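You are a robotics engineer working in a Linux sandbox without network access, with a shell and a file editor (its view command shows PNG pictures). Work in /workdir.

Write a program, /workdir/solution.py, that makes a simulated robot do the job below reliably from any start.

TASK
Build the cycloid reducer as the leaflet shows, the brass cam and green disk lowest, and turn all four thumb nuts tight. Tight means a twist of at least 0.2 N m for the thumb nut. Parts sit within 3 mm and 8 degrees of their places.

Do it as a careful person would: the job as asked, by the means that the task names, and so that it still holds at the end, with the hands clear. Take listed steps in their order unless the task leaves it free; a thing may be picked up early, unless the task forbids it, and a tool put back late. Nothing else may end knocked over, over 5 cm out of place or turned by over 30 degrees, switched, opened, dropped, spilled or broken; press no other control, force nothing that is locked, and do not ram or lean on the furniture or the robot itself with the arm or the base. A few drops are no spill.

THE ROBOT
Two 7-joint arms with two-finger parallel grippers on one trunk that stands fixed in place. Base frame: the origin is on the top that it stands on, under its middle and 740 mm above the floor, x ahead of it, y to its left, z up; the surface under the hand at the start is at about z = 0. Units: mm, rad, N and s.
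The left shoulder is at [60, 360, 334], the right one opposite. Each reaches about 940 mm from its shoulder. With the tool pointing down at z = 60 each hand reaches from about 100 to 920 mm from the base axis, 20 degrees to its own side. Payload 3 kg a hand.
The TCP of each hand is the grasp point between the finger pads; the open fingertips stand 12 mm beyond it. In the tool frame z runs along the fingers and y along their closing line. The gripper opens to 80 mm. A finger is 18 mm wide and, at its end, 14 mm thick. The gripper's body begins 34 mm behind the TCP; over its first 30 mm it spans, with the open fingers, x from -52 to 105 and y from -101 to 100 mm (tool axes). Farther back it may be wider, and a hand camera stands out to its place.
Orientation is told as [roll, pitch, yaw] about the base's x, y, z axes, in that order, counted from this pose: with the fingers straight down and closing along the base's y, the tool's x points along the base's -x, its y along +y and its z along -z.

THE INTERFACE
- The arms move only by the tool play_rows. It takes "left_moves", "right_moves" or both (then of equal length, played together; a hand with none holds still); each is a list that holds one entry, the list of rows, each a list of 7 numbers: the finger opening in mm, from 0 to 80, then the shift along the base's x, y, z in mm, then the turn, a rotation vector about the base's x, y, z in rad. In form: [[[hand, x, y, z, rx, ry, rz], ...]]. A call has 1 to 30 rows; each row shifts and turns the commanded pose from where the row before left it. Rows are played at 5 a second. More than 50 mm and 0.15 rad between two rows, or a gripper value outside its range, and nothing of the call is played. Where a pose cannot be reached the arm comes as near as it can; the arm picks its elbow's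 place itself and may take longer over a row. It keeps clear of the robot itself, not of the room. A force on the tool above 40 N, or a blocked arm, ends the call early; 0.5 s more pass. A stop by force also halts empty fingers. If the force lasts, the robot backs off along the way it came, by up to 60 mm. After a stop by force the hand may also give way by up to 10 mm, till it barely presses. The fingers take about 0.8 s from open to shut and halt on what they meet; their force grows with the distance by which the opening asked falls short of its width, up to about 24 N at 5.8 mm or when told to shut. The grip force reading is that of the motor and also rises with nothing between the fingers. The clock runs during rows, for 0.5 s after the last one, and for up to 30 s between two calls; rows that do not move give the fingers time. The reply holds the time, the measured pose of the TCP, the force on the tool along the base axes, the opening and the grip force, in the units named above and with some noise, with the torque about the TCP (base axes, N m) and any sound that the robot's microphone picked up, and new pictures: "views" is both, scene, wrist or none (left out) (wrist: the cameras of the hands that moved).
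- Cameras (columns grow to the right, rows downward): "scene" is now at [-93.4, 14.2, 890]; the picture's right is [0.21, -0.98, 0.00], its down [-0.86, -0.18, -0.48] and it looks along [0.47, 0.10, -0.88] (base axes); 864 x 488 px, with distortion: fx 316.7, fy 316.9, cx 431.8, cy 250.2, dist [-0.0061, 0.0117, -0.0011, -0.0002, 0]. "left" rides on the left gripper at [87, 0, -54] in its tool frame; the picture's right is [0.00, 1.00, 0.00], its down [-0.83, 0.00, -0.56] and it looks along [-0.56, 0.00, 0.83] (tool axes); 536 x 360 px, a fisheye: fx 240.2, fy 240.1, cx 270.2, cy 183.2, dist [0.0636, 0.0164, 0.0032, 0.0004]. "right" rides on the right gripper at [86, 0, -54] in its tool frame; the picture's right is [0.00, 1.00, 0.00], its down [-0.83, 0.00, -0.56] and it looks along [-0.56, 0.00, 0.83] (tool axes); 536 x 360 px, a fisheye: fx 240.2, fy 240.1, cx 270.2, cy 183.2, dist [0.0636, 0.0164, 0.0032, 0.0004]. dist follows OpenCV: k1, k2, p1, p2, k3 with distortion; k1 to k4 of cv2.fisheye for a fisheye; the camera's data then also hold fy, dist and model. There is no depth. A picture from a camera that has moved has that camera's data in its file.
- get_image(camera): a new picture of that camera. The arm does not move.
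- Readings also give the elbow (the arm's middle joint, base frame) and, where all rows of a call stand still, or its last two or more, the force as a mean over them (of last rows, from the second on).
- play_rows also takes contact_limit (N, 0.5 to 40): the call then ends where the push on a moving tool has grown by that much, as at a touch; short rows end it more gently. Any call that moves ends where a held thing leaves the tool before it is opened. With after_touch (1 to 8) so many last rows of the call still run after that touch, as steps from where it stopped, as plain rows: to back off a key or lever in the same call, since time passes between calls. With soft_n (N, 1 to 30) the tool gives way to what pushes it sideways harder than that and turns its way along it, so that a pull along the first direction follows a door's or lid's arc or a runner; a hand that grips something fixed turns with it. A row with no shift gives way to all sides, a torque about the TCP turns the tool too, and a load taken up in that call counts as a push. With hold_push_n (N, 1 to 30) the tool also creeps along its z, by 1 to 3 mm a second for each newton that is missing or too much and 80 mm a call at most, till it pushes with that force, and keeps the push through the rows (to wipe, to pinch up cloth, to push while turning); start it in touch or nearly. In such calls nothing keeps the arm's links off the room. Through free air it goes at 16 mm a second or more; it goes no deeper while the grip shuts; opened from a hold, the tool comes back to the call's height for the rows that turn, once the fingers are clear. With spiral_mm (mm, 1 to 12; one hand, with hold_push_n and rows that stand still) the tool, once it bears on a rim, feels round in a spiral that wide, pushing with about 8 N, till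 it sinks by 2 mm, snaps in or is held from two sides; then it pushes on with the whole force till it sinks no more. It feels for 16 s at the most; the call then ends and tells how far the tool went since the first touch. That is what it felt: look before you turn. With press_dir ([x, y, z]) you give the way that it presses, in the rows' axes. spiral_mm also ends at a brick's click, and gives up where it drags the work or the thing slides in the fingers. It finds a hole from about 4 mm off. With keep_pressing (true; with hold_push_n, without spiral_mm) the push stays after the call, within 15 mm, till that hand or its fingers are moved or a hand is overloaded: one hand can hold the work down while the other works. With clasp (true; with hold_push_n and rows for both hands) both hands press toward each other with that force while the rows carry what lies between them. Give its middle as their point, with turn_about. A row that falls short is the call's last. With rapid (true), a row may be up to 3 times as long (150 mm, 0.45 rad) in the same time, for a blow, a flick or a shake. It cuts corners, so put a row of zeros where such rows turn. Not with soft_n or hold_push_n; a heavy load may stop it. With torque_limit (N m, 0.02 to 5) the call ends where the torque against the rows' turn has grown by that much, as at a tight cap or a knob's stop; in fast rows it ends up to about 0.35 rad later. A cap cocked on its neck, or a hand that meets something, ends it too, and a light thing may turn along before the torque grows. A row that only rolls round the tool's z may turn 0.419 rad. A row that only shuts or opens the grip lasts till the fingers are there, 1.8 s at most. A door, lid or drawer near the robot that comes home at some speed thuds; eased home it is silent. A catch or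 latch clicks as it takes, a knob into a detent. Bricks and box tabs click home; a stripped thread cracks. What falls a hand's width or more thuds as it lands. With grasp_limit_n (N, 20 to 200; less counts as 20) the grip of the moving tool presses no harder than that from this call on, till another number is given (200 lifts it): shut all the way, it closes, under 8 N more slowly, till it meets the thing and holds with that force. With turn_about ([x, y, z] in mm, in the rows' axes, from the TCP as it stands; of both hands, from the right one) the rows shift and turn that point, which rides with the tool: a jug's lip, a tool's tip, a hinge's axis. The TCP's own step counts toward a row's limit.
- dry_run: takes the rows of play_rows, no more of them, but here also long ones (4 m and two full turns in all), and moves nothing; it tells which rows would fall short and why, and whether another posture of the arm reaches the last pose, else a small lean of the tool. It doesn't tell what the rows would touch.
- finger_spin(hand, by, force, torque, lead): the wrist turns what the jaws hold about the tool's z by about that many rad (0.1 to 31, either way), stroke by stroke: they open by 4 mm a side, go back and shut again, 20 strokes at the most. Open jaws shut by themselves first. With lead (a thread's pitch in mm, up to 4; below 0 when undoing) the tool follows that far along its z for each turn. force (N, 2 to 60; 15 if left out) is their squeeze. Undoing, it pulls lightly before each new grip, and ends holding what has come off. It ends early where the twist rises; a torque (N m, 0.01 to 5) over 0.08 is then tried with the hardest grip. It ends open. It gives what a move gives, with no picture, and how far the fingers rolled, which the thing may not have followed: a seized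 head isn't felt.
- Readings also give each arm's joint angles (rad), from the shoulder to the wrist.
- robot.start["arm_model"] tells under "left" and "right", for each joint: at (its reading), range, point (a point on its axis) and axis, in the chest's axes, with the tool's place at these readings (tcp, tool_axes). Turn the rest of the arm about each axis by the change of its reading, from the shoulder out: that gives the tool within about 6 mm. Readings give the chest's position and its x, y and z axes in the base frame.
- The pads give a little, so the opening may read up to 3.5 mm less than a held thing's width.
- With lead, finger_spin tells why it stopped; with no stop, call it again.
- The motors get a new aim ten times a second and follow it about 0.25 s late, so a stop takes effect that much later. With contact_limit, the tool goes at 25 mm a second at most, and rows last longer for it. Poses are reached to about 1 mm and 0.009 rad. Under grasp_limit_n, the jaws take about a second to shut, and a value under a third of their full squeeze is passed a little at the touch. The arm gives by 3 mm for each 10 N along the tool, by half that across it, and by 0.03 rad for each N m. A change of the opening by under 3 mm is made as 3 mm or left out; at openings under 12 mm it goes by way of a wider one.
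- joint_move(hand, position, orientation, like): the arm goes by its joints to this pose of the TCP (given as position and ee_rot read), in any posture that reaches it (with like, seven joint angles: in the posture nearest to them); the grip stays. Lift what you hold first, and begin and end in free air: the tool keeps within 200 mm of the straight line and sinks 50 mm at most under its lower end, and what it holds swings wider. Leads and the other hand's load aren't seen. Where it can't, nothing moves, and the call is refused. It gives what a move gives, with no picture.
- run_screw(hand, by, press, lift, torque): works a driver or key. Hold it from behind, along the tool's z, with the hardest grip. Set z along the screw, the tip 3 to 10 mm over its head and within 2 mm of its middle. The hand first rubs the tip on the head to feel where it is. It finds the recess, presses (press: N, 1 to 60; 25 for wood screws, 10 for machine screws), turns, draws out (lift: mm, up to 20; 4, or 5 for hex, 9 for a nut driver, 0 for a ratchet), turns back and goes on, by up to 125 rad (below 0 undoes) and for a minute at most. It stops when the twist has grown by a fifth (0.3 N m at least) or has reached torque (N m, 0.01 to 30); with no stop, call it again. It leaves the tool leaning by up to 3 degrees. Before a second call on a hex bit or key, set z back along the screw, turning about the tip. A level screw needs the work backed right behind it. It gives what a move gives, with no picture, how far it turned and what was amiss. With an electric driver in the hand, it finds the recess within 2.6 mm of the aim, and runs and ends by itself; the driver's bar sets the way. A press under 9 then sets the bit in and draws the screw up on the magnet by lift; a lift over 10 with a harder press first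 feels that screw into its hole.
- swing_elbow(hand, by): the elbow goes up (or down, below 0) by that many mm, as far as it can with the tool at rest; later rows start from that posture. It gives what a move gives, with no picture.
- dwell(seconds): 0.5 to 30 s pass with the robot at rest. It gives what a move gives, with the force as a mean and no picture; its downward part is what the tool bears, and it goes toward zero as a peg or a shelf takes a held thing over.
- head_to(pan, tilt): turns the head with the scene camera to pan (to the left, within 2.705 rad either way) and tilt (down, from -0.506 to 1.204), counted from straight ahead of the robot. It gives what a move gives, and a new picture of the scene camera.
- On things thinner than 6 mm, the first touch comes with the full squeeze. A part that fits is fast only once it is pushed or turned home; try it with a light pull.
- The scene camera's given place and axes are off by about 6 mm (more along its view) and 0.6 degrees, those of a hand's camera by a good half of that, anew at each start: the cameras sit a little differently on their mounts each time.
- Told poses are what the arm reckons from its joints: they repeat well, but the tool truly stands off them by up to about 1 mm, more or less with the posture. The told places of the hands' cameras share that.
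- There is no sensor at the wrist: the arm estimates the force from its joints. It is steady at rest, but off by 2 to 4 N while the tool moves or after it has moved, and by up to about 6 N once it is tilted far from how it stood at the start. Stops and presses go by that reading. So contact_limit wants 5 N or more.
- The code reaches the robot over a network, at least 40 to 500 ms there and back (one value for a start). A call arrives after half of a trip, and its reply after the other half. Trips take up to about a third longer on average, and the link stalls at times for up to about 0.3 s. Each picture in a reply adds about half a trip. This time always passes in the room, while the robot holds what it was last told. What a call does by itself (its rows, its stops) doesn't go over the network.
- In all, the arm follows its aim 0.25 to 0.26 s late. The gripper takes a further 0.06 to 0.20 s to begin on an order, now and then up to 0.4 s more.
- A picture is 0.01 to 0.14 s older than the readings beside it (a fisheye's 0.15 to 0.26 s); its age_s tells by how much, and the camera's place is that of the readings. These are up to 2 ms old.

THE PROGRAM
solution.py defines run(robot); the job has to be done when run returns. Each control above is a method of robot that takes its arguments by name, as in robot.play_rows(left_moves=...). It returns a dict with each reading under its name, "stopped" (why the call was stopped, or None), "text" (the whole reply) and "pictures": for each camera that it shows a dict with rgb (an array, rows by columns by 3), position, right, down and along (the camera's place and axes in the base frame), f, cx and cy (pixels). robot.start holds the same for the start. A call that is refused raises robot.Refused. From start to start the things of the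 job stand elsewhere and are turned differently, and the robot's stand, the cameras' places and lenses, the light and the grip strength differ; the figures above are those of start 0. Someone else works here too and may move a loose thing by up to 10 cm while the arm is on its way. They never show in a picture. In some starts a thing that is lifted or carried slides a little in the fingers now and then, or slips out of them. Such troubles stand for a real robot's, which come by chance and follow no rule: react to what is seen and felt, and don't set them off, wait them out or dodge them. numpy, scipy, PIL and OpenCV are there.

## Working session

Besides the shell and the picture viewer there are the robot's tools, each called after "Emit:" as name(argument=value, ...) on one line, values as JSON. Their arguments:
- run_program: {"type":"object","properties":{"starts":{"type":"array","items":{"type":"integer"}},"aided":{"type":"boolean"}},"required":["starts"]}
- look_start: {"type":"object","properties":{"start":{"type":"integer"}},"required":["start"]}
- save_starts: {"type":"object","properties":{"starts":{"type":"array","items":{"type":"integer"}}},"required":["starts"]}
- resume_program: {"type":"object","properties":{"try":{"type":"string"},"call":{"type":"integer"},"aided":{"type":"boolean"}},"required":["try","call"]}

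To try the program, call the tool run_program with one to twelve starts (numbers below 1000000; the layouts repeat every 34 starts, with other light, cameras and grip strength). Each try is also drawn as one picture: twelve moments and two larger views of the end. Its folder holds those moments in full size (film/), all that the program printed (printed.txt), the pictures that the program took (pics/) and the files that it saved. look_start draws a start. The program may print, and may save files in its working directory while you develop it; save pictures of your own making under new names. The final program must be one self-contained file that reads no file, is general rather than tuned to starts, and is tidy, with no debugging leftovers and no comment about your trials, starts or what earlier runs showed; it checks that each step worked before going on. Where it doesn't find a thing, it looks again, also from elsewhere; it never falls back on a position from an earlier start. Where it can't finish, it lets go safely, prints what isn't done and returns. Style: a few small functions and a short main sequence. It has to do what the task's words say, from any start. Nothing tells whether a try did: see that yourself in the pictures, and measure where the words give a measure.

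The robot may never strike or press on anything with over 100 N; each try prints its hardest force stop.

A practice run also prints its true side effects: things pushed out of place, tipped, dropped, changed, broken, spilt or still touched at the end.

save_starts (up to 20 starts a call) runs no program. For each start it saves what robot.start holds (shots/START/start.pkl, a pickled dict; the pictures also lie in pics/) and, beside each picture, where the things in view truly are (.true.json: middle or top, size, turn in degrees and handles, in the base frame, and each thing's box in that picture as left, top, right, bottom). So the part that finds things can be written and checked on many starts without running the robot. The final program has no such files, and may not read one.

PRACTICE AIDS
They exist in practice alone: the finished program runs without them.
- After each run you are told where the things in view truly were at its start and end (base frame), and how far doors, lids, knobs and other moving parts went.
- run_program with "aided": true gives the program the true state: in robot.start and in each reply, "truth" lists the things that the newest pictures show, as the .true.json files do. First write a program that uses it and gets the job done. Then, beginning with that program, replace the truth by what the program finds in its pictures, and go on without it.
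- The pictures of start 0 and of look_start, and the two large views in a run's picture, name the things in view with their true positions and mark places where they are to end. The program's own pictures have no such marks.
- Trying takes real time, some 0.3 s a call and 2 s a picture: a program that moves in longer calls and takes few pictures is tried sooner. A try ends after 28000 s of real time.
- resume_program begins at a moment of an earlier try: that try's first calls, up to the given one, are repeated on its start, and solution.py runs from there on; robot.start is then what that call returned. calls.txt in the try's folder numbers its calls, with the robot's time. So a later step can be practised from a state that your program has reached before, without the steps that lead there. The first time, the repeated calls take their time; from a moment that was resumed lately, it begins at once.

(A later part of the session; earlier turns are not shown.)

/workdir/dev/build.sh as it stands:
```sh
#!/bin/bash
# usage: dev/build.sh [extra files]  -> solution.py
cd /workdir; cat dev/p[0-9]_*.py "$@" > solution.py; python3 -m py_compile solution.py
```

```bash
cd /workdir; dev/build.sh dev/dbg.py; wc -l solution.py; cat dev/dbg.py
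```

```text
1782 solution.py


# ---- development logging
import sys as _sys, time as _time
np.set_printoptions(precision=1,suppress=True,linewidth=200,sign=' ')
S6=np.array((1,1,1,57.3,57.3,57.3))
_log=open('log.txt','w'); _print=print; _calls=[0]
def log(*a): _print(*a,file=_log,flush=True)
def print(*a): log('!!',*a); _print(*a)
def _who(k=2): return _sys._getframe(k).f_code.co_name
def _name(shape): return next((k for k,s in SHAPES.items() if s is shape),'BASE' if shape is BASE else '?')
_fit=fit
def fit(shape,guess,views,*a,**k):
    T,m=_fit(shape,guess,views,*a,**k); w=_who()
    if w=='confirm': w+='<'+_who(3)
    if (w!='confirm<notice' or m<.55) and w not in ('calibrate','<genexpr>'): log(f'    fit {w} {_name(shape)} {m:.2f}',step_of(inv(guess)@T)*S6,'at',T[:3,3])
    return T,m
_best_of=best_of
def best_of(shape,poses,*a,**k):
    T=_best_of(shape,poses,*a,**k); log(f'    best_of {_who()} {_name(shape)} {[i for i,p in enumerate(poses) if p is T]}/{len(poses)}'); return T
_tilted=tilted_pose
def tilted_pose(kind,*a):
    T,m=_tilted(kind,*a); log(f'    tilted {kind} {m:.2f}',Thing(kind,T).middle,f'tilt {np.arccos(T[2,2]):.2f} call {_calls[0]}'); return T,m
def _wrap(name,show=lambda *a:''):
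    f=globals()[name]
    def g(*a,**k):
        log(f'  > {name}',show(*a,**k),f'call {_calls[0]}'); t=_time.process_time(); r=f(*a,**k)
        if _time.process_time()-t>25: log(f'  < {name} cpu {_time.process_time()-t:.0f}')
        return r
    globals()[name]=g
import pickle as _pk
def _dump(b):
    T=lambda ts:[(t.kind,t.pose) for t in ts]
    H=[{k:(T([v])[0] if k=='load' and v else v) for k,v in h.__dict__.items() if k not in ('robot','reading','load_views')} for h in b.hands]
    _pk.dump((T(b.fixed),T(b.loose),b.base,b.walls,T(b.built),H),open(f'state_{_calls[0]:04d}.pkl','wb')); return ''
def _restore(robot,data):
    fx,lo,base,walls,bu,H=_pk.loads(data); b=Bench.__new__(Bench); T=lambda ts:[Thing(*t) for t in ts]
    b.fixed,b.loose,b.built,b.base,b.walls,b.tried,b.refused,b.hands,b.unfound=T(fx),T(lo),T(bu),base,walls,[],[],[],Counter()
    b.mishaps=Failed,robot.Refused; r=robot.dwell(seconds=.5)
    for d in H:
        h=Hand.__new__(Hand); h.__dict__.update(d); h.robot,h.reading,h.load_views=robot,r,[]; h.load=h.load and Thing(*h.load); b.hands.append(h)
    return b
_wrap('install',lambda b,p:p.upper()+_dump(b)); _wrap('nudge',lambda b,d,p:str(step_of(inv(p)@d.pose)*S6)); _wrap('put_aside',lambda b,h,*a:f'tilt {np.arccos((inv(resting(h.load))@h.load.pose)[2,2]):.2f}'); _wrap('survey'); _wrap('tighten',lambda b,n,*a:str(n.pose[:3,3])+_dump(b))
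_wrap('grasp',lambda b,h,t,g,held:f'{h.side} {t.kind} {t.pose[:3,3]} tilt {np.arccos(min(1,t.pose[2,2])):.2f} grip {[i for i,x in enumerate(GRIPS[t.kind]) if x is g]} polar {polar(h,t.pose@inv(held))*(1,57.3,1,57.3,57.3,57.3)}')
def _state(h): return f"{h.side[0]} {np.array(h.read('position'))} F {np.array(h.read('contact_force'))} w {h.width} el {norm(h.read('elbow')-arm_line(h,h.tool)[0][-1]):.0f} {(h.reading['stopped'] or '')[-110:]}"
def _method(name,show):
    f=getattr(Hand,name)
    def g(h,*a,**k):
        try: r=f(h,*a,**k)
        except Failed: log(f'    {name} FAILED <{_who()}',_state(h),h.read('joint angles')); raise
        s=show(h,r,*a,**k)
        if s is not None: log(f'    {name}',s,_state(h))
        return r
    setattr(Hand,name,g)
_method('feel_to',lambda h,r,g,*a:step_between(g,h.tool)*S6); _method('press_in',lambda *a:''); _method('grip',lambda h,r,w:None if w else '')
_method('spin',lambda h,r,*a:f"{a} rolled {h.reading['fingers rolled']} twist {polar(h,h.tool)[3]:.2f}"); _method('move',lambda *a,**k:None)
_method('reaches',lambda h,r,p:None if r else f'NO {_who(4)} {p[-1][:3,3]} '+h.robot.last_dry[h.robot.last_dry.find('fall short'):][:120])
class _Robot:
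    def __init__(s,r): s._r=r; s.start=r.start; s.Refused=r.Refused
    def __getattr__(s,n):
        def g(**k):
            _calls[0]+=1
            try: r=getattr(s._r,n)(**k)
            except s.Refused as e: log('    REFUSED',n,str(e)[:150]); raise
            if n=='swing_elbow': log('    swing',k['hand'],r[k['hand']+'_joint angles'],r['stopped'])
            if n=='dry_run': s.last_dry=r['text']
            if 'passed its limit' in (r.get('stopped') or ''): log('    FORCE',n,_who(2),_who(3),_who(4),_who(5),r['stopped'][:90])
            if n=='joint_move': log('    joint_move',k['hand'],r[k['hand']+'_joint angles'],r['stopped'])
            if 'sound' in r or 'thud' in r.get('text','') or 'crack' in r.get('text',''): log('    SOUND',r.get('sound'))
            for c in r.get('pictures',{}): log(f'    pic {_calls[0]} {c}')
            return r
        return g
_run=run
def run(robot):
    import traceback
    try: globals().get('main',_run)(_Robot(robot))
    except Exception: print(traceback.format_exc())
    _print('calls',_calls[0],'cpu',round(_time.process_time()))
def _resume(robot):
    bench=_restore(robot,STATE); globals()['Bench']=lambda r:bench; globals()['survey']=lambda b:None
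    rest=ORDER[len(bench.built):]; _all=list(ORDER)
    class _O(list):
        def __iter__(s): return iter(rest)
    globals()['ORDER']=_O(_all); _run(robot)
```

Emit:
run_program(starts=[104,120,123,126,130,134,115,122,112,127])

```text
start 104: the program ran to its end; ended at 2953 s after 1150 calls; force stops 0; side effects: none; picture: runs/051_start104/film.png
truly, at the start (base frame, mm): ring roller middle [206.0, -112.0, 11.0], turned -51.0 degrees; ring roller middle [515.0, -252.0, 11.0], turned 6.0 degrees; ring roller middle [398.0, -613.0, 11.0], turned 72.0 degrees; ring roller middle [198.0, -550.0, 11.0], turned 176.0 degrees; ring roller middle [475.0, -179.0, 11.0], turned 150.0 degrees; ring roller middle [258.0, -282.0, 11.0], turned 90.0 degrees; ring roller middle [159.0, -195.0, 11.0], turned -61.0 degrees; ring roller middle [169.0, -318.0, 11.0], turned -133.0 degrees; brass cam middle [126.0, -65.0, 5.0], turned 53.0 degrees; lobed disk middle [134.0, 167.0, 4.0], turned 136.0 degrees; lobed disk middle [393.0, 271.0, 4.0], turned 37.0 degrees; output flange middle [472.0, -68.0, 25.0], turned 50.0 degrees; ball bearing middle [429.0, -361.0, 6.0], turned 6.0 degrees; spider cover middle [461.0, 102.0, 4.0], turned -96.0 degrees; thumb nut middle [412.0, -298.0, 6.0], turned 14.0 degrees; thumb nut middle [467.0, -241.0, 6.0], turned -102.0 degrees
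truly, at the end (base frame, mm): ring roller middle [270.0, -110.0, 89.0], turned 20.0 degrees; ring roller middle [350.0, -110.0, 89.0], turned 75.0 degrees; ring roller middle [310.0, -94.0, 89.0], turned 162.0 degrees; ring roller middle [310.0, -206.0, 89.0], turned -94.0 degrees; ring roller middle [254.0, -150.0, 89.0], turned 162.0 degrees; ring roller middle [270.0, -189.0, 89.0], turned -126.0 degrees; ring roller middle [366.0, -150.0, 89.0], turned -141.0 degrees; ring roller middle [169.0, -318.0, 11.0], turned -133.0 degrees; brass cam middle [126.0, -65.0, 5.0], turned 53.0 degrees; lobed disk middle [134.0, 167.0, 4.0], turned 136.0 degrees; steel cam middle [84.0, -11.0, 5.0], turned 99.0 degrees; lobed disk middle [393.0, 271.0, 4.0], turned 37.0 degrees; output flange middle [472.0, -68.0, 25.0], turned 50.0 degrees; ball bearing middle [431.0, -365.0, 6.0], turned 4.0 degrees; spider cover middle [431.0, -320.0, 16.0], turned 43.0 degrees; thumb nut middle [418.0, -307.0, 6.0], turned 24.0 degrees
Trying again: the part slipped out of the fingers.
Trying again: the roller is not as it was.
Trying again: the part slipped out of the fingers.
Trying again: the roller cannot be reached from here.
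Trying again: the left hand did not get to its place.
Trying again: the roller cannot be reached from here.
Trying again: the left hand did not get to its place.
Trying again: the roller cannot be reached from here.
Trying again: the cover is not quite where it was.
Trying again: the roller cannot be reached from here.
Trying again: the left hand did not get to its place.
Trying again: the roller cannot be reached from here.
Trying again: the roller cannot be reached from here.
Trying again: the left hand did not get to its place.
Trying again: the part slipped out of the fingers.
Not done: the roller cannot be reached. Still to fit: roller, brass cam, green disk, steel cam, yellow disk, flange, bearing, cover, nut, nut, nut, nut. No nut is tight yet.
calls 1150 cpu 1058

start 120: the program ran to its end; ended at 1203 s after 455 calls; force stops 0; side effects: none; picture: runs/051_start120/film.png
truly, at the start (base frame, mm): ring roller middle [334.0, -738.0, 11.0], turned 133.0 degrees; ring roller middle [321.0, -412.0, 11.0], turned 50.0 degrees; ring roller middle [302.0, -316.0, 11.0], turned 158.0 degrees; ring roller middle [469.0, -474.0, 11.0], turned 16.0 degrees; ring roller middle [377.0, -580.0, 11.0], turned -107.0 degrees; ring roller middle [141.0, -232.0, 11.0], turned -75.0 degrees; ring roller middle [469.0, -368.0, 11.0], turned -163.0 degrees; ring roller middle [153.0, -508.0, 11.0], turned -111.0 degrees; brass cam middle [400.0, 211.0, 5.0], turned -1.0 degrees; lobed disk middle [82.0, -143.0, 4.0], turned -77.0 degrees; steel cam middle [392.0, -304.0, 5.0], turned -155.0 degrees; lobed disk middle [133.0, 150.0, 4.0], turned -146.0 degrees; output flange middle [492.0, -621.0, 25.0], turned -175.0 degrees; ball bearing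 middle [173.0, -298.0, 6.0], turned 119.0 degrees; spider cover middle [334.0, 7.0, 4.0], turned 159.0 degrees; thumb nut middle [443.0, -539.0, 6.0], turned -52.0 degrees
truly, at the end (base frame, mm): ring roller middle [260.0, -256.0, 89.0], turned -178.0 degrees; ring roller middle [260.0, -144.0, 89.0], turned 140.0 degrees; ring roller middle [204.0, -200.0, 89.0], turned -14.0 degrees; ring roller middle [221.0, -160.0, 89.0], turned 46.0 degrees; ring roller middle [300.0, -240.0, 89.0], turned -98.0 degrees; ring roller middle [176.0, -202.0, 11.0], turned -66.0 degrees; ring roller middle [300.0, -160.0, 89.0], turned -128.0 degrees; ring roller middle [316.0, -200.0, 89.0], turned -65.0 degrees; brass cam middle [400.0, 211.0, 5.0], turned -1.0 degrees; lobed disk middle [521.0, 22.0, 4.0], turned -119.0 degrees; steel cam middle [392.0, -304.0, 5.0], turned -155.0 degrees; lobed disk middle [133.0, 150.0, 4.0], turned -146.0 degrees; output flange middle [492.0, -621.0, 25.0], turned -175.0 degrees; ball bearing middle [173.0, -298.0, 6.0], turned 119.0 degrees; spider cover middle [320.0, 61.0, 4.0], turned 158.0 degrees; thumb nut middle [443.0, -539.0, 6.0], turned -52.0 degrees
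Trying again: the part slipped out of the fingers.
Trying again: the part slipped out of the fingers.
Trying again: the roller cannot be reached from here.
Trying again: the roller cannot be reached from here.
Not done: the roller cannot be reached. Still to fit: roller, brass cam, green disk, steel cam, yellow disk, flange, bearing, cover, nut, nut, nut, nut. No nut is tight yet.
calls 455 cpu 523

start 123: the program ran to its end; ended at 2363 s after 841 calls; force stops 0; side effects: none; picture: runs/051_start123/film.png
truly, at the start (base frame, mm): ring roller middle [436.0, 167.0, 11.0], turned -60.0 degrees; ring roller middle [616.0, -99.0, 11.0], turned 63.0 degrees; ring roller middle [337.0, 31.0, 11.0], turned 167.0 degrees; ring roller middle [513.0, -88.0, 11.0], turned 120.0 degrees; ring roller middle [521.0, 194.0, 11.0], turned -29.0 degrees; ring roller middle [353.0, -302.0, 11.0], turned -161.0 degrees; ring roller middle [369.0, -34.0, 11.0], turned -165.0 degrees; ring roller middle [80.0, -93.0, 11.0], turned -124.0 degrees; brass cam middle [463.0, 225.0, 5.0], turned -35.0 degrees; lobed disk middle [419.0, 550.0, 4.0], turned 44.0 degrees; steel cam middle [227.0, 318.0, 5.0], turned -122.0 degrees; lobed disk middle [207.0, 529.0, 4.0], turned 79.0 degrees; output flange middle [450.0, 92.0, 25.0], turned -97.0 degrees; ball bearing middle [414.0, -113.0, 6.0], turned -114.0 degrees; spider cover middle [452.0, 357.0, 4.0], turned -74.0 degrees; thumb nut middle [247.0, 38.0, 6.0], turned -37.0 degrees
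truly, at the end (base frame, mm): ring roller middle [366.0, 150.0, 89.0], turned -104.0 degrees; ring roller middle [350.0, 189.0, 89.0], turned 75.0 degrees; ring roller middle [310.0, 94.0, 89.0], turned 154.0 degrees; ring roller middle [270.0, 189.0, 89.0], turned 153.0 degrees; ring roller middle [254.0, 150.0, 89.0], turned 71.0 degrees; ring roller middle [270.0, 110.0, 89.0], turned -104.0 degrees; ring roller middle [350.0, 111.0, 89.0], turned -125.0 degrees; lobed disk middle [309.0, 146.0, 82.0], turned 64.0 degrees; lobed disk middle [312.0, 153.0, 91.0], turned 13.0 degrees; output flange middle [311.0, 149.0, 105.0], turned -142.0 degrees; ball bearing middle [310.0, 149.0, 108.0], turned -80.0 degrees; spider cover middle [310.0, 149.0, 107.0], turned -90.0 degrees; thumb nut middle [367.0, 93.0, 117.0], turned 155.0 degrees; thumb nut middle [367.0, 207.0, 117.0], turned 92.0 degrees; thumb nut middle [253.0, 93.0, 117.0], turned -11.0 degrees; thumb nut middle [253.0, 207.0, 117.0], turned -105.0 degrees
Trying again: the roller is not as it was.
Trying again: the part slipped out of the fingers.
Trying again: the part slipped out of the fingers.
Trying again: the part slipped out of the fingers.
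The reducer is built and tight.
calls 841 cpu 138

start 126: the program ran to its end; ended at 2101 s after 804 calls; force stops 0; side effects: none; picture: runs/051_start126/film.png
truly, at the start (base frame, mm): ring roller middle [214.0, 121.0, 11.0], turned 49.0 degrees; ring roller middle [419.0, 156.0, 11.0], turned 179.0 degrees; ring roller middle [561.0, -128.0, 11.0], turned -71.0 degrees; ring roller middle [120.0, -5.0, 11.0], turned 170.0 degrees; ring roller middle [148.0, 64.0, 11.0], turned 93.0 degrees; ring roller middle [470.0, 37.0, 11.0], turned -169.0 degrees; ring roller middle [436.0, -8.0, 11.0], turned -156.0 degrees; ring roller middle [157.0, -284.0, 11.0], turned -49.0 degrees; brass cam middle [407.0, 254.0, 5.0], turned 127.0 degrees; lobed disk middle [236.0, 323.0, 4.0], turned -92.0 degrees; steel cam middle [416.0, 576.0, 5.0], turned 174.0 degrees; lobed disk middle [158.0, 551.0, 4.0], turned 22.0 degrees; output flange middle [398.0, -85.0, 25.0], turned 26.0 degrees; ball bearing middle [142.0, -220.0, 6.0], turned 152.0 degrees; spider cover middle [421.0, 389.0, 4.0], turned -178.0 degrees; thumb nut middle [485.0, -181.0, 6.0], turned 101.0 degrees
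truly, at the end (base frame, mm): ring roller middle [310.0, 94.0, 89.0], turned 106.0 degrees; ring roller middle [310.0, 206.0, 89.0], turned 134.0 degrees; ring roller middle [350.0, 110.0, 89.0], turned -26.0 degrees; ring roller middle [270.0, 110.0, 89.0], turned 58.0 degrees; ring roller middle [254.0, 150.0, 89.0], turned 45.0 degrees; ring roller middle [366.0, 150.0, 89.0], turned -96.0 degrees; ring roller middle [270.0, 190.0, 89.0], turned -131.0 degrees; ring roller middle [350.0, 190.0, 89.0], turned -40.0 degrees; lobed disk middle [311.0, 147.0, 82.0], turned 169.0 degrees; lobed disk middle [309.0, 153.0, 91.0], turned 168.0 degrees; output flange middle [309.0, 151.0, 105.0], turned 66.0 degrees; ball bearing middle [309.0, 151.0, 108.0], turned -138.0 degrees; spider cover middle [310.0, 150.0, 107.0], turned 90.0 degrees; thumb nut middle [253.0, 93.0, 117.0], turned 131.0 degrees; thumb nut middle [253.0, 207.0, 117.0], turned -95.0 degrees; thumb nut middle [367.0, 207.0, 117.0], turned -115.0 degrees
Trying again: the roller is not as it was.
Trying again: the roller is not quite where it was.
The reducer is built and tight.
calls 804 cpu 147

start 130: the program ran to its end; ended at 1964 s after 770 calls; force stops 0; side effects: none; picture: runs/051_start130/film.png
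truly, at the start (base frame, mm): ring roller middle [464.0, 116.0, 11.0], turned 43.0 degrees; ring roller middle [178.0, 189.0, 11.0], turned -157.0 degrees; ring roller middle [467.0, 71.0, 11.0], turned -137.0 degrees; ring roller middle [326.0, -331.0, 11.0], turned -4.0 degrees; ring roller middle [197.0, 84.0, 11.0], turned 1.0 degrees; ring roller middle [464.0, -41.0, 11.0], turned -153.0 degrees; ring roller middle [512.0, -207.0, 11.0], turned -111.0 degrees; ring roller middle [371.0, -85.0, 11.0], turned 81.0 degrees; brass cam middle [509.0, 366.0, 5.0], turned 42.0 degrees; lobed disk middle [234.0, 372.0, 4.0], turned 90.0 degrees; steel cam middle [362.0, 382.0, 5.0], turned -92.0 degrees; lobed disk middle [327.0, 504.0, 4.0], turned 103.0 degrees; output flange middle [124.0, -16.0, 25.0], turned 145.0 degrees; ball bearing middle [403.0, -279.0, 6.0], turned 35.0 degrees; spider cover middle [482.0, 218.0, 4.0], turned 90.0 degrees; thumb nut middle [408.0, -36.0, 6.0], turned 68.0 degrees
truly, at the end (base frame, mm): ring roller middle [366.0, 150.0, 89.0], turned 9.0 degrees; ring roller middle [254.0, 150.0, 89.0], turned -45.0 degrees; ring roller middle [310.0, 94.0, 89.0], turned -149.0 degrees; ring roller middle [271.0, 111.0, 89.0], turned 53.0 degrees; ring roller middle [310.0, 206.0, 89.0], turned 79.0 degrees; ring roller middle [350.0, 110.0, 89.0], turned -119.0 degrees; ring roller middle [350.0, 190.0, 89.0], turned -111.0 degrees; ring roller middle [270.0, 190.0, 89.0], turned 102.0 degrees; lobed disk middle [309.0, 147.0, 82.0], turned 13.0 degrees; lobed disk middle [310.0, 152.0, 91.0], turned -90.0 degrees; output flange middle [311.0, 150.0, 105.0], turned 167.0 degrees; ball bearing middle [310.0, 150.0, 108.0], turned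 92.0 degrees; spider cover middle [310.0, 151.0, 107.0], turned 90.0 degrees; thumb nut middle [367.0, 207.0, 117.0], turned 59.0 degrees; thumb nut middle [253.0, 93.0, 117.0], turned 28.0 degrees; thumb nut middle [253.0, 207.0, 117.0], turned -24.0 degrees
The reducer is built and tight.
calls 770 cpu 132

start 134: the program ran to its end; ended at 1966 s after 708 calls; force stops 0; side effects: none; picture: runs/051_start134/film.png
truly, at the start (base frame, mm): ring roller middle [111.0, 20.0, 11.0], turned 103.0 degrees; ring roller middle [446.0, -299.0, 11.0], turned 144.0 degrees; ring roller middle [218.0, -114.0, 11.0], turned 24.0 degrees; ring roller middle [148.0, -151.0, 11.0], turned -36.0 degrees; ring roller middle [405.0, -16.0, 11.0], turned -56.0 degrees; ring roller middle [318.0, -294.0, 17.0], turned 30.0 degrees; ring roller middle [187.0, -6.0, 11.0], turned -33.0 degrees; ring roller middle [50.0, -104.0, 11.0], turned -104.0 degrees; brass cam middle [208.0, 52.0, 5.0], turned -150.0 degrees; lobed disk middle [214.0, 466.0, 4.0], turned 140.0 degrees; steel cam middle [513.0, 364.0, 5.0], turned 118.0 degrees; lobed disk middle [393.0, 431.0, 4.0], turned -84.0 degrees; output flange middle [493.0, -145.0, 25.0], turned -180.0 degrees; ball bearing middle [310.0, -373.0, 6.0], turned 138.0 degrees; spider cover middle [380.0, 231.0, 4.0], turned -104.0 degrees; thumb nut middle [498.0, 28.0, 6.0], turned 89.0 degrees
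truly, at the end (base frame, mm): ring roller middle [349.0, 10.0, 89.0], turned -160.0 degrees; ring roller middle [310.0, -6.0, 89.0], turned 68.0 degrees; ring roller middle [270.0, 11.0, 89.0], turned -24.0 degrees; ring roller middle [254.0, 50.0, 89.0], turned -57.0 degrees; ring roller middle [350.0, 90.0, 89.0], turned 42.0 degrees; ring roller middle [366.0, 50.0, 89.0], turned -147.0 degrees; ring roller middle [270.0, 90.0, 89.0], turned -138.0 degrees; lobed disk middle [308.0, 49.0, 82.0], turned -41.0 degrees; lobed disk middle [311.0, 52.0, 91.0], turned -39.0 degrees; output flange middle [310.0, 50.0, 105.0], turned 168.0 degrees; ball bearing middle [310.0, 50.0, 108.0], turned 149.0 degrees; spider cover middle [310.0, 50.0, 107.0], turned -180.0 degrees; thumb nut middle [367.0, 107.0, 117.0], turned 27.0 degrees; thumb nut middle [253.0, -7.0, 117.0], turned -81.0 degrees; thumb nut middle [367.0, -7.0, 117.0], turned -29.0 degrees; thumb nut middle [253.0, 107.0, 117.0], turned -30.0 degrees
The reducer is built and tight.
calls 708 cpu 139

start 115: the program ran to its end; ended at 2244 s after 775 calls; force stops 0; side effects: none; picture: runs/051_start115/film.png
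truly, at the start (base frame, mm): ring roller middle [481.0, -223.0, 11.0], turned -175.0 degrees; ring roller middle [438.0, -246.0, 11.0], turned -44.0 degrees; ring roller middle [196.0, -226.0, 11.0], turned -68.0 degrees; ring roller middle [165.0, -402.0, 9.0], turned -108.0 degrees; ring roller middle [112.0, -232.0, 11.0], turned -176.0 degrees; ring roller middle [371.0, -306.0, 11.0], turned 31.0 degrees; ring roller middle [400.0, -184.0, 11.0], turned -117.0 degrees; ring roller middle [417.0, -499.0, 11.0], turned 164.0 degrees; brass cam middle [301.0, 179.0, 5.0], turned -134.0 degrees; lobed disk middle [82.0, -115.0, 4.0], turned -2.0 degrees; steel cam middle [345.0, 44.0, 5.0], turned -94.0 degrees; lobed disk middle [104.0, 120.0, 4.0], turned 156.0 degrees; output flange middle [347.0, -712.0, 25.0], turned 129.0 degrees; ball bearing middle [486.0, -433.0, 6.0], turned -126.0 degrees; spider cover middle [453.0, 33.0, 4.0], turned -89.0 degrees; thumb nut middle [478.0, -588.0, 6.0], turned 130.0 degrees
truly, at the end (base frame, mm): ring roller middle [350.0, -110.0, 89.0], turned 141.0 degrees; ring roller middle [310.0, -206.0, 89.0], turned 13.0 degrees; ring roller middle [254.0, -150.0, 89.0], turned 11.0 degrees; ring roller middle [270.0, -190.0, 89.0], turned 124.0 degrees; ring roller middle [366.0, -150.0, 89.0], turned 178.0 degrees; ring roller middle [310.0, -94.0, 89.0], turned -17.0 degrees; lobed disk middle [308.0, -152.0, 82.0], turned -39.0 degrees; lobed disk middle [308.0, -147.0, 91.0], turned 167.0 degrees; output flange middle [311.0, -150.0, 105.0], turned -142.0 degrees; ball bearing middle [311.0, -150.0, 108.0], turned -59.0 degrees; spider cover middle [311.0, -150.0, 107.0], turned -180.0 degrees; thumb nut middle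 [253.0, -207.0, 117.0], turned 168.0 degrees; thumb nut middle [367.0, -207.0, 117.0], turned -35.0 degrees; thumb nut middle [367.0, -93.0, 117.0], turned 63.0 degrees; thumb nut middle [253.0, -93.0, 117.0], turned 118.0 degrees
Trying again: the roller is not as it was.
Trying again: the roller cannot be reached from here.
The reducer is built and tight.
calls 775 cpu 135

start 122: the program ran to its end; ended at 2050 s after 751 calls; force stops 0; side effects: none; picture: runs/051_start122/film.png
truly, at the start (base frame, mm): ring roller middle [452.0, -450.0, 11.0], turned -56.0 degrees; ring roller middle [432.0, -300.0, 11.0], turned 50.0 degrees; ring roller middle [228.0, -385.0, 9.0], turned -62.0 degrees; ring roller middle [181.0, -471.0, 11.0], turned 128.0 degrees; ring roller middle [337.0, -456.0, 17.0], turned 84.0 degrees; ring roller middle [303.0, -27.0, 11.0], turned 176.0 degrees; ring roller middle [404.0, -548.0, 11.0], turned -20.0 degrees; ring roller middle [197.0, -137.0, 11.0], turned -65.0 degrees; brass cam middle [274.0, 21.0, 5.0], turned -124.0 degrees; lobed disk middle [154.0, 202.0, 4.0], turned 128.0 degrees; steel cam middle [459.0, -126.0, 5.0], turned -117.0 degrees; lobed disk middle [440.0, 218.0, 4.0], turned 67.0 degrees; output flange middle [573.0, -425.0, 25.0], turned -119.0 degrees; ball bearing middle [92.0, -230.0, 6.0], turned 79.0 degrees; spider cover middle [409.0, 60.0, 4.0], turned -89.0 degrees; thumb nut middle [286.0, -540.0, 6.0], turned 135.0 degrees
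truly, at the end (base frame, mm): ring roller middle [350.0, -110.0, 89.0], turned 50.0 degrees; ring roller middle [270.0, -189.0, 89.0], turned -164.0 degrees; ring roller middle [310.0, -94.0, 89.0], turned 143.0 degrees; ring roller middle [254.0, -150.0, 89.0], turned -138.0 degrees; ring roller middle [310.0, -206.0, 89.0], turned 36.0 degrees; ring roller middle [366.0, -150.0, 89.0], turned -121.0 degrees; lobed disk middle [311.0, -155.0, 82.0], turned 116.0 degrees; lobed disk middle [311.0, -148.0, 91.0], turned -40.0 degrees; output flange middle [310.0, -150.0, 105.0], turned -90.0 degrees; ball bearing middle [310.0, -150.0, 108.0], turned 23.0 degrees; spider cover middle [310.0, -150.0, 107.0], turned -90.0 degrees; thumb nut middle [367.0, -93.0, 117.0], turned -152.0 degrees; thumb nut middle [367.0, -207.0, 117.0], turned -100.0 degrees; thumb nut middle [253.0, -207.0, 117.0], turned 66.0 degrees; thumb nut middle [253.0, -93.0, 117.0], turned 45.0 degrees
Trying again: the roller is not as it was.
Trying again: the roller is not quite where it was.
The reducer is built and tight.
calls 751 cpu 118

start 112: the program ran to its end; ended at 2373 s after 779 calls; force stops 0; side effects: none; picture: runs/051_start112/film.png
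truly, at the start (base frame, mm): ring roller middle [123.0, 13.0, 11.0], turned 51.0 degrees; ring roller middle [188.0, -361.0, 9.0], turned -56.0 degrees; ring roller middle [426.0, -233.0, 11.0], turned 57.0 degrees; ring roller middle [145.0, -31.0, 11.0], turned -100.0 degrees; ring roller middle [359.0, -54.0, 11.0], turned -134.0 degrees; ring roller middle [134.0, -87.0, 11.0], turned 121.0 degrees; ring roller middle [94.0, -177.0, 11.0], turned -156.0 degrees; ring roller middle [524.0, -489.0, 11.0], turned -159.0 degrees; brass cam middle [391.0, 184.0, 5.0], turned -19.0 degrees; lobed disk middle [214.0, 220.0, 4.0], turned 53.0 degrees; steel cam middle [431.0, -45.0, 5.0], turned 109.0 degrees; output flange middle [384.0, 41.0, 25.0], turned -162.0 degrees; ball bearing middle [389.0, -376.0, 6.0], turned 3.0 degrees; spider cover middle [434.0, 306.0, 4.0], turned -95.0 degrees; thumb nut middle [84.0, -126.0, 6.0], turned 3.0 degrees; thumb nut middle [373.0, -220.0, 6.0], turned 115.0 degrees
truly, at the end (base frame, mm): ring roller middle [204.0, 0.0, 89.0], turned -28.0 degrees; ring roller middle [260.0, 56.0, 89.0], turned -148.0 degrees; ring roller middle [300.0, -40.0, 89.0], turned 92.0 degrees; ring roller middle [260.0, -56.0, 89.0], turned 136.0 degrees; ring roller middle [316.0, 0.0, 89.0], turned -133.0 degrees; ring roller middle [220.0, -40.0, 89.0], turned 112.0 degrees; ring roller middle [300.0, 40.0, 89.0], turned 92.0 degrees; ring roller middle [220.0, 40.0, 89.0], turned -76.0 degrees; lobed disk middle [259.0, -1.0, 82.0], turned -39.0 degrees; lobed disk middle [260.0, 4.0, 91.0], turned 66.0 degrees; output flange middle [259.0, -1.0, 105.0], turned -139.0 degrees; ball bearing middle [259.0, -1.0, 108.0], turned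 71.0 degrees; spider cover middle [260.0, -1.0, 107.0], turned 180.0 degrees; thumb nut middle [203.0, -57.0, 117.0], turned -12.0 degrees; thumb nut middle [317.0, 57.0, 117.0], turned 99.0 degrees; thumb nut middle [203.0, 57.0, 117.0], turned 40.0 degrees
The reducer is built and tight.
calls 779 cpu 173

start 127: the program ran to its end; ended at 2110 s after 767 calls; force stops 0; side effects: none; picture: runs/051_start127/film.png
truly, at the start (base frame, mm): ring roller middle [403.0, -73.0, 11.0], turned 56.0 degrees; ring roller middle [427.0, -255.0, 11.0], turned -172.0 degrees; ring roller middle [458.0, -184.0, 11.0], turned 81.0 degrees; ring roller middle [434.0, -292.0, 11.0], turned -112.0 degrees; ring roller middle [136.0, -21.0, 11.0], turned -18.0 degrees; ring roller middle [317.0, 157.0, 9.0], turned 164.0 degrees; ring roller middle [165.0, 54.0, 11.0], turned 173.0 degrees; ring roller middle [207.0, -7.0, 11.0], turned 142.0 degrees; brass cam middle [227.0, 43.0, 5.0], turned 171.0 degrees; lobed disk middle [148.0, 180.0, 4.0], turned -164.0 degrees; steel cam middle [431.0, 114.0, 5.0], turned -94.0 degrees; lobed disk middle [205.0, 467.0, 4.0], turned 140.0 degrees; output flange middle [527.0, -319.0, 25.0], turned -144.0 degrees; ball bearing middle [423.0, 45.0, 6.0], turned 115.0 degrees; spider cover middle [478.0, 410.0, 4.0], turned -71.0 degrees; thumb nut middle [399.0, -166.0, 6.0], turned -107.0 degrees
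truly, at the end (base frame, mm): ring roller middle [366.0, 50.0, 89.0], turned 80.0 degrees; ring roller middle [310.0, 106.0, 89.0], turned -150.0 degrees; ring roller middle [350.0, 90.0, 89.0], turned 70.0 degrees; ring roller middle [270.0, 90.0, 89.0], turned -34.0 degrees; ring roller middle [270.0, 10.0, 89.0], turned 60.0 degrees; ring roller middle [350.0, 10.0, 89.0], turned -61.0 degrees; ring roller middle [254.0, 50.0, 89.0], turned -75.0 degrees; ring roller middle [310.0, -6.0, 89.0], turned -175.0 degrees; lobed disk middle [312.0, 48.0, 82.0], turned -141.0 degrees; lobed disk middle [309.0, 52.0, 91.0], turned -140.0 degrees; output flange middle [308.0, 49.0, 105.0], turned -89.0 degrees; ball bearing middle [309.0, 49.0, 108.0], turned 104.0 degrees; spider cover middle [309.0, 49.0, 107.0], turned -90.0 degrees; thumb nut middle [367.0, 107.0, 117.0], turned -118.0 degrees; thumb nut middle [253.0, -7.0, 117.0], turned 137.0 degrees; thumb nut middle [367.0, -7.0, 117.0], turned -28.0 degrees
Trying again: the green disk is not on its seat.
The reducer is built and tight.
calls 767 cpu 189
```

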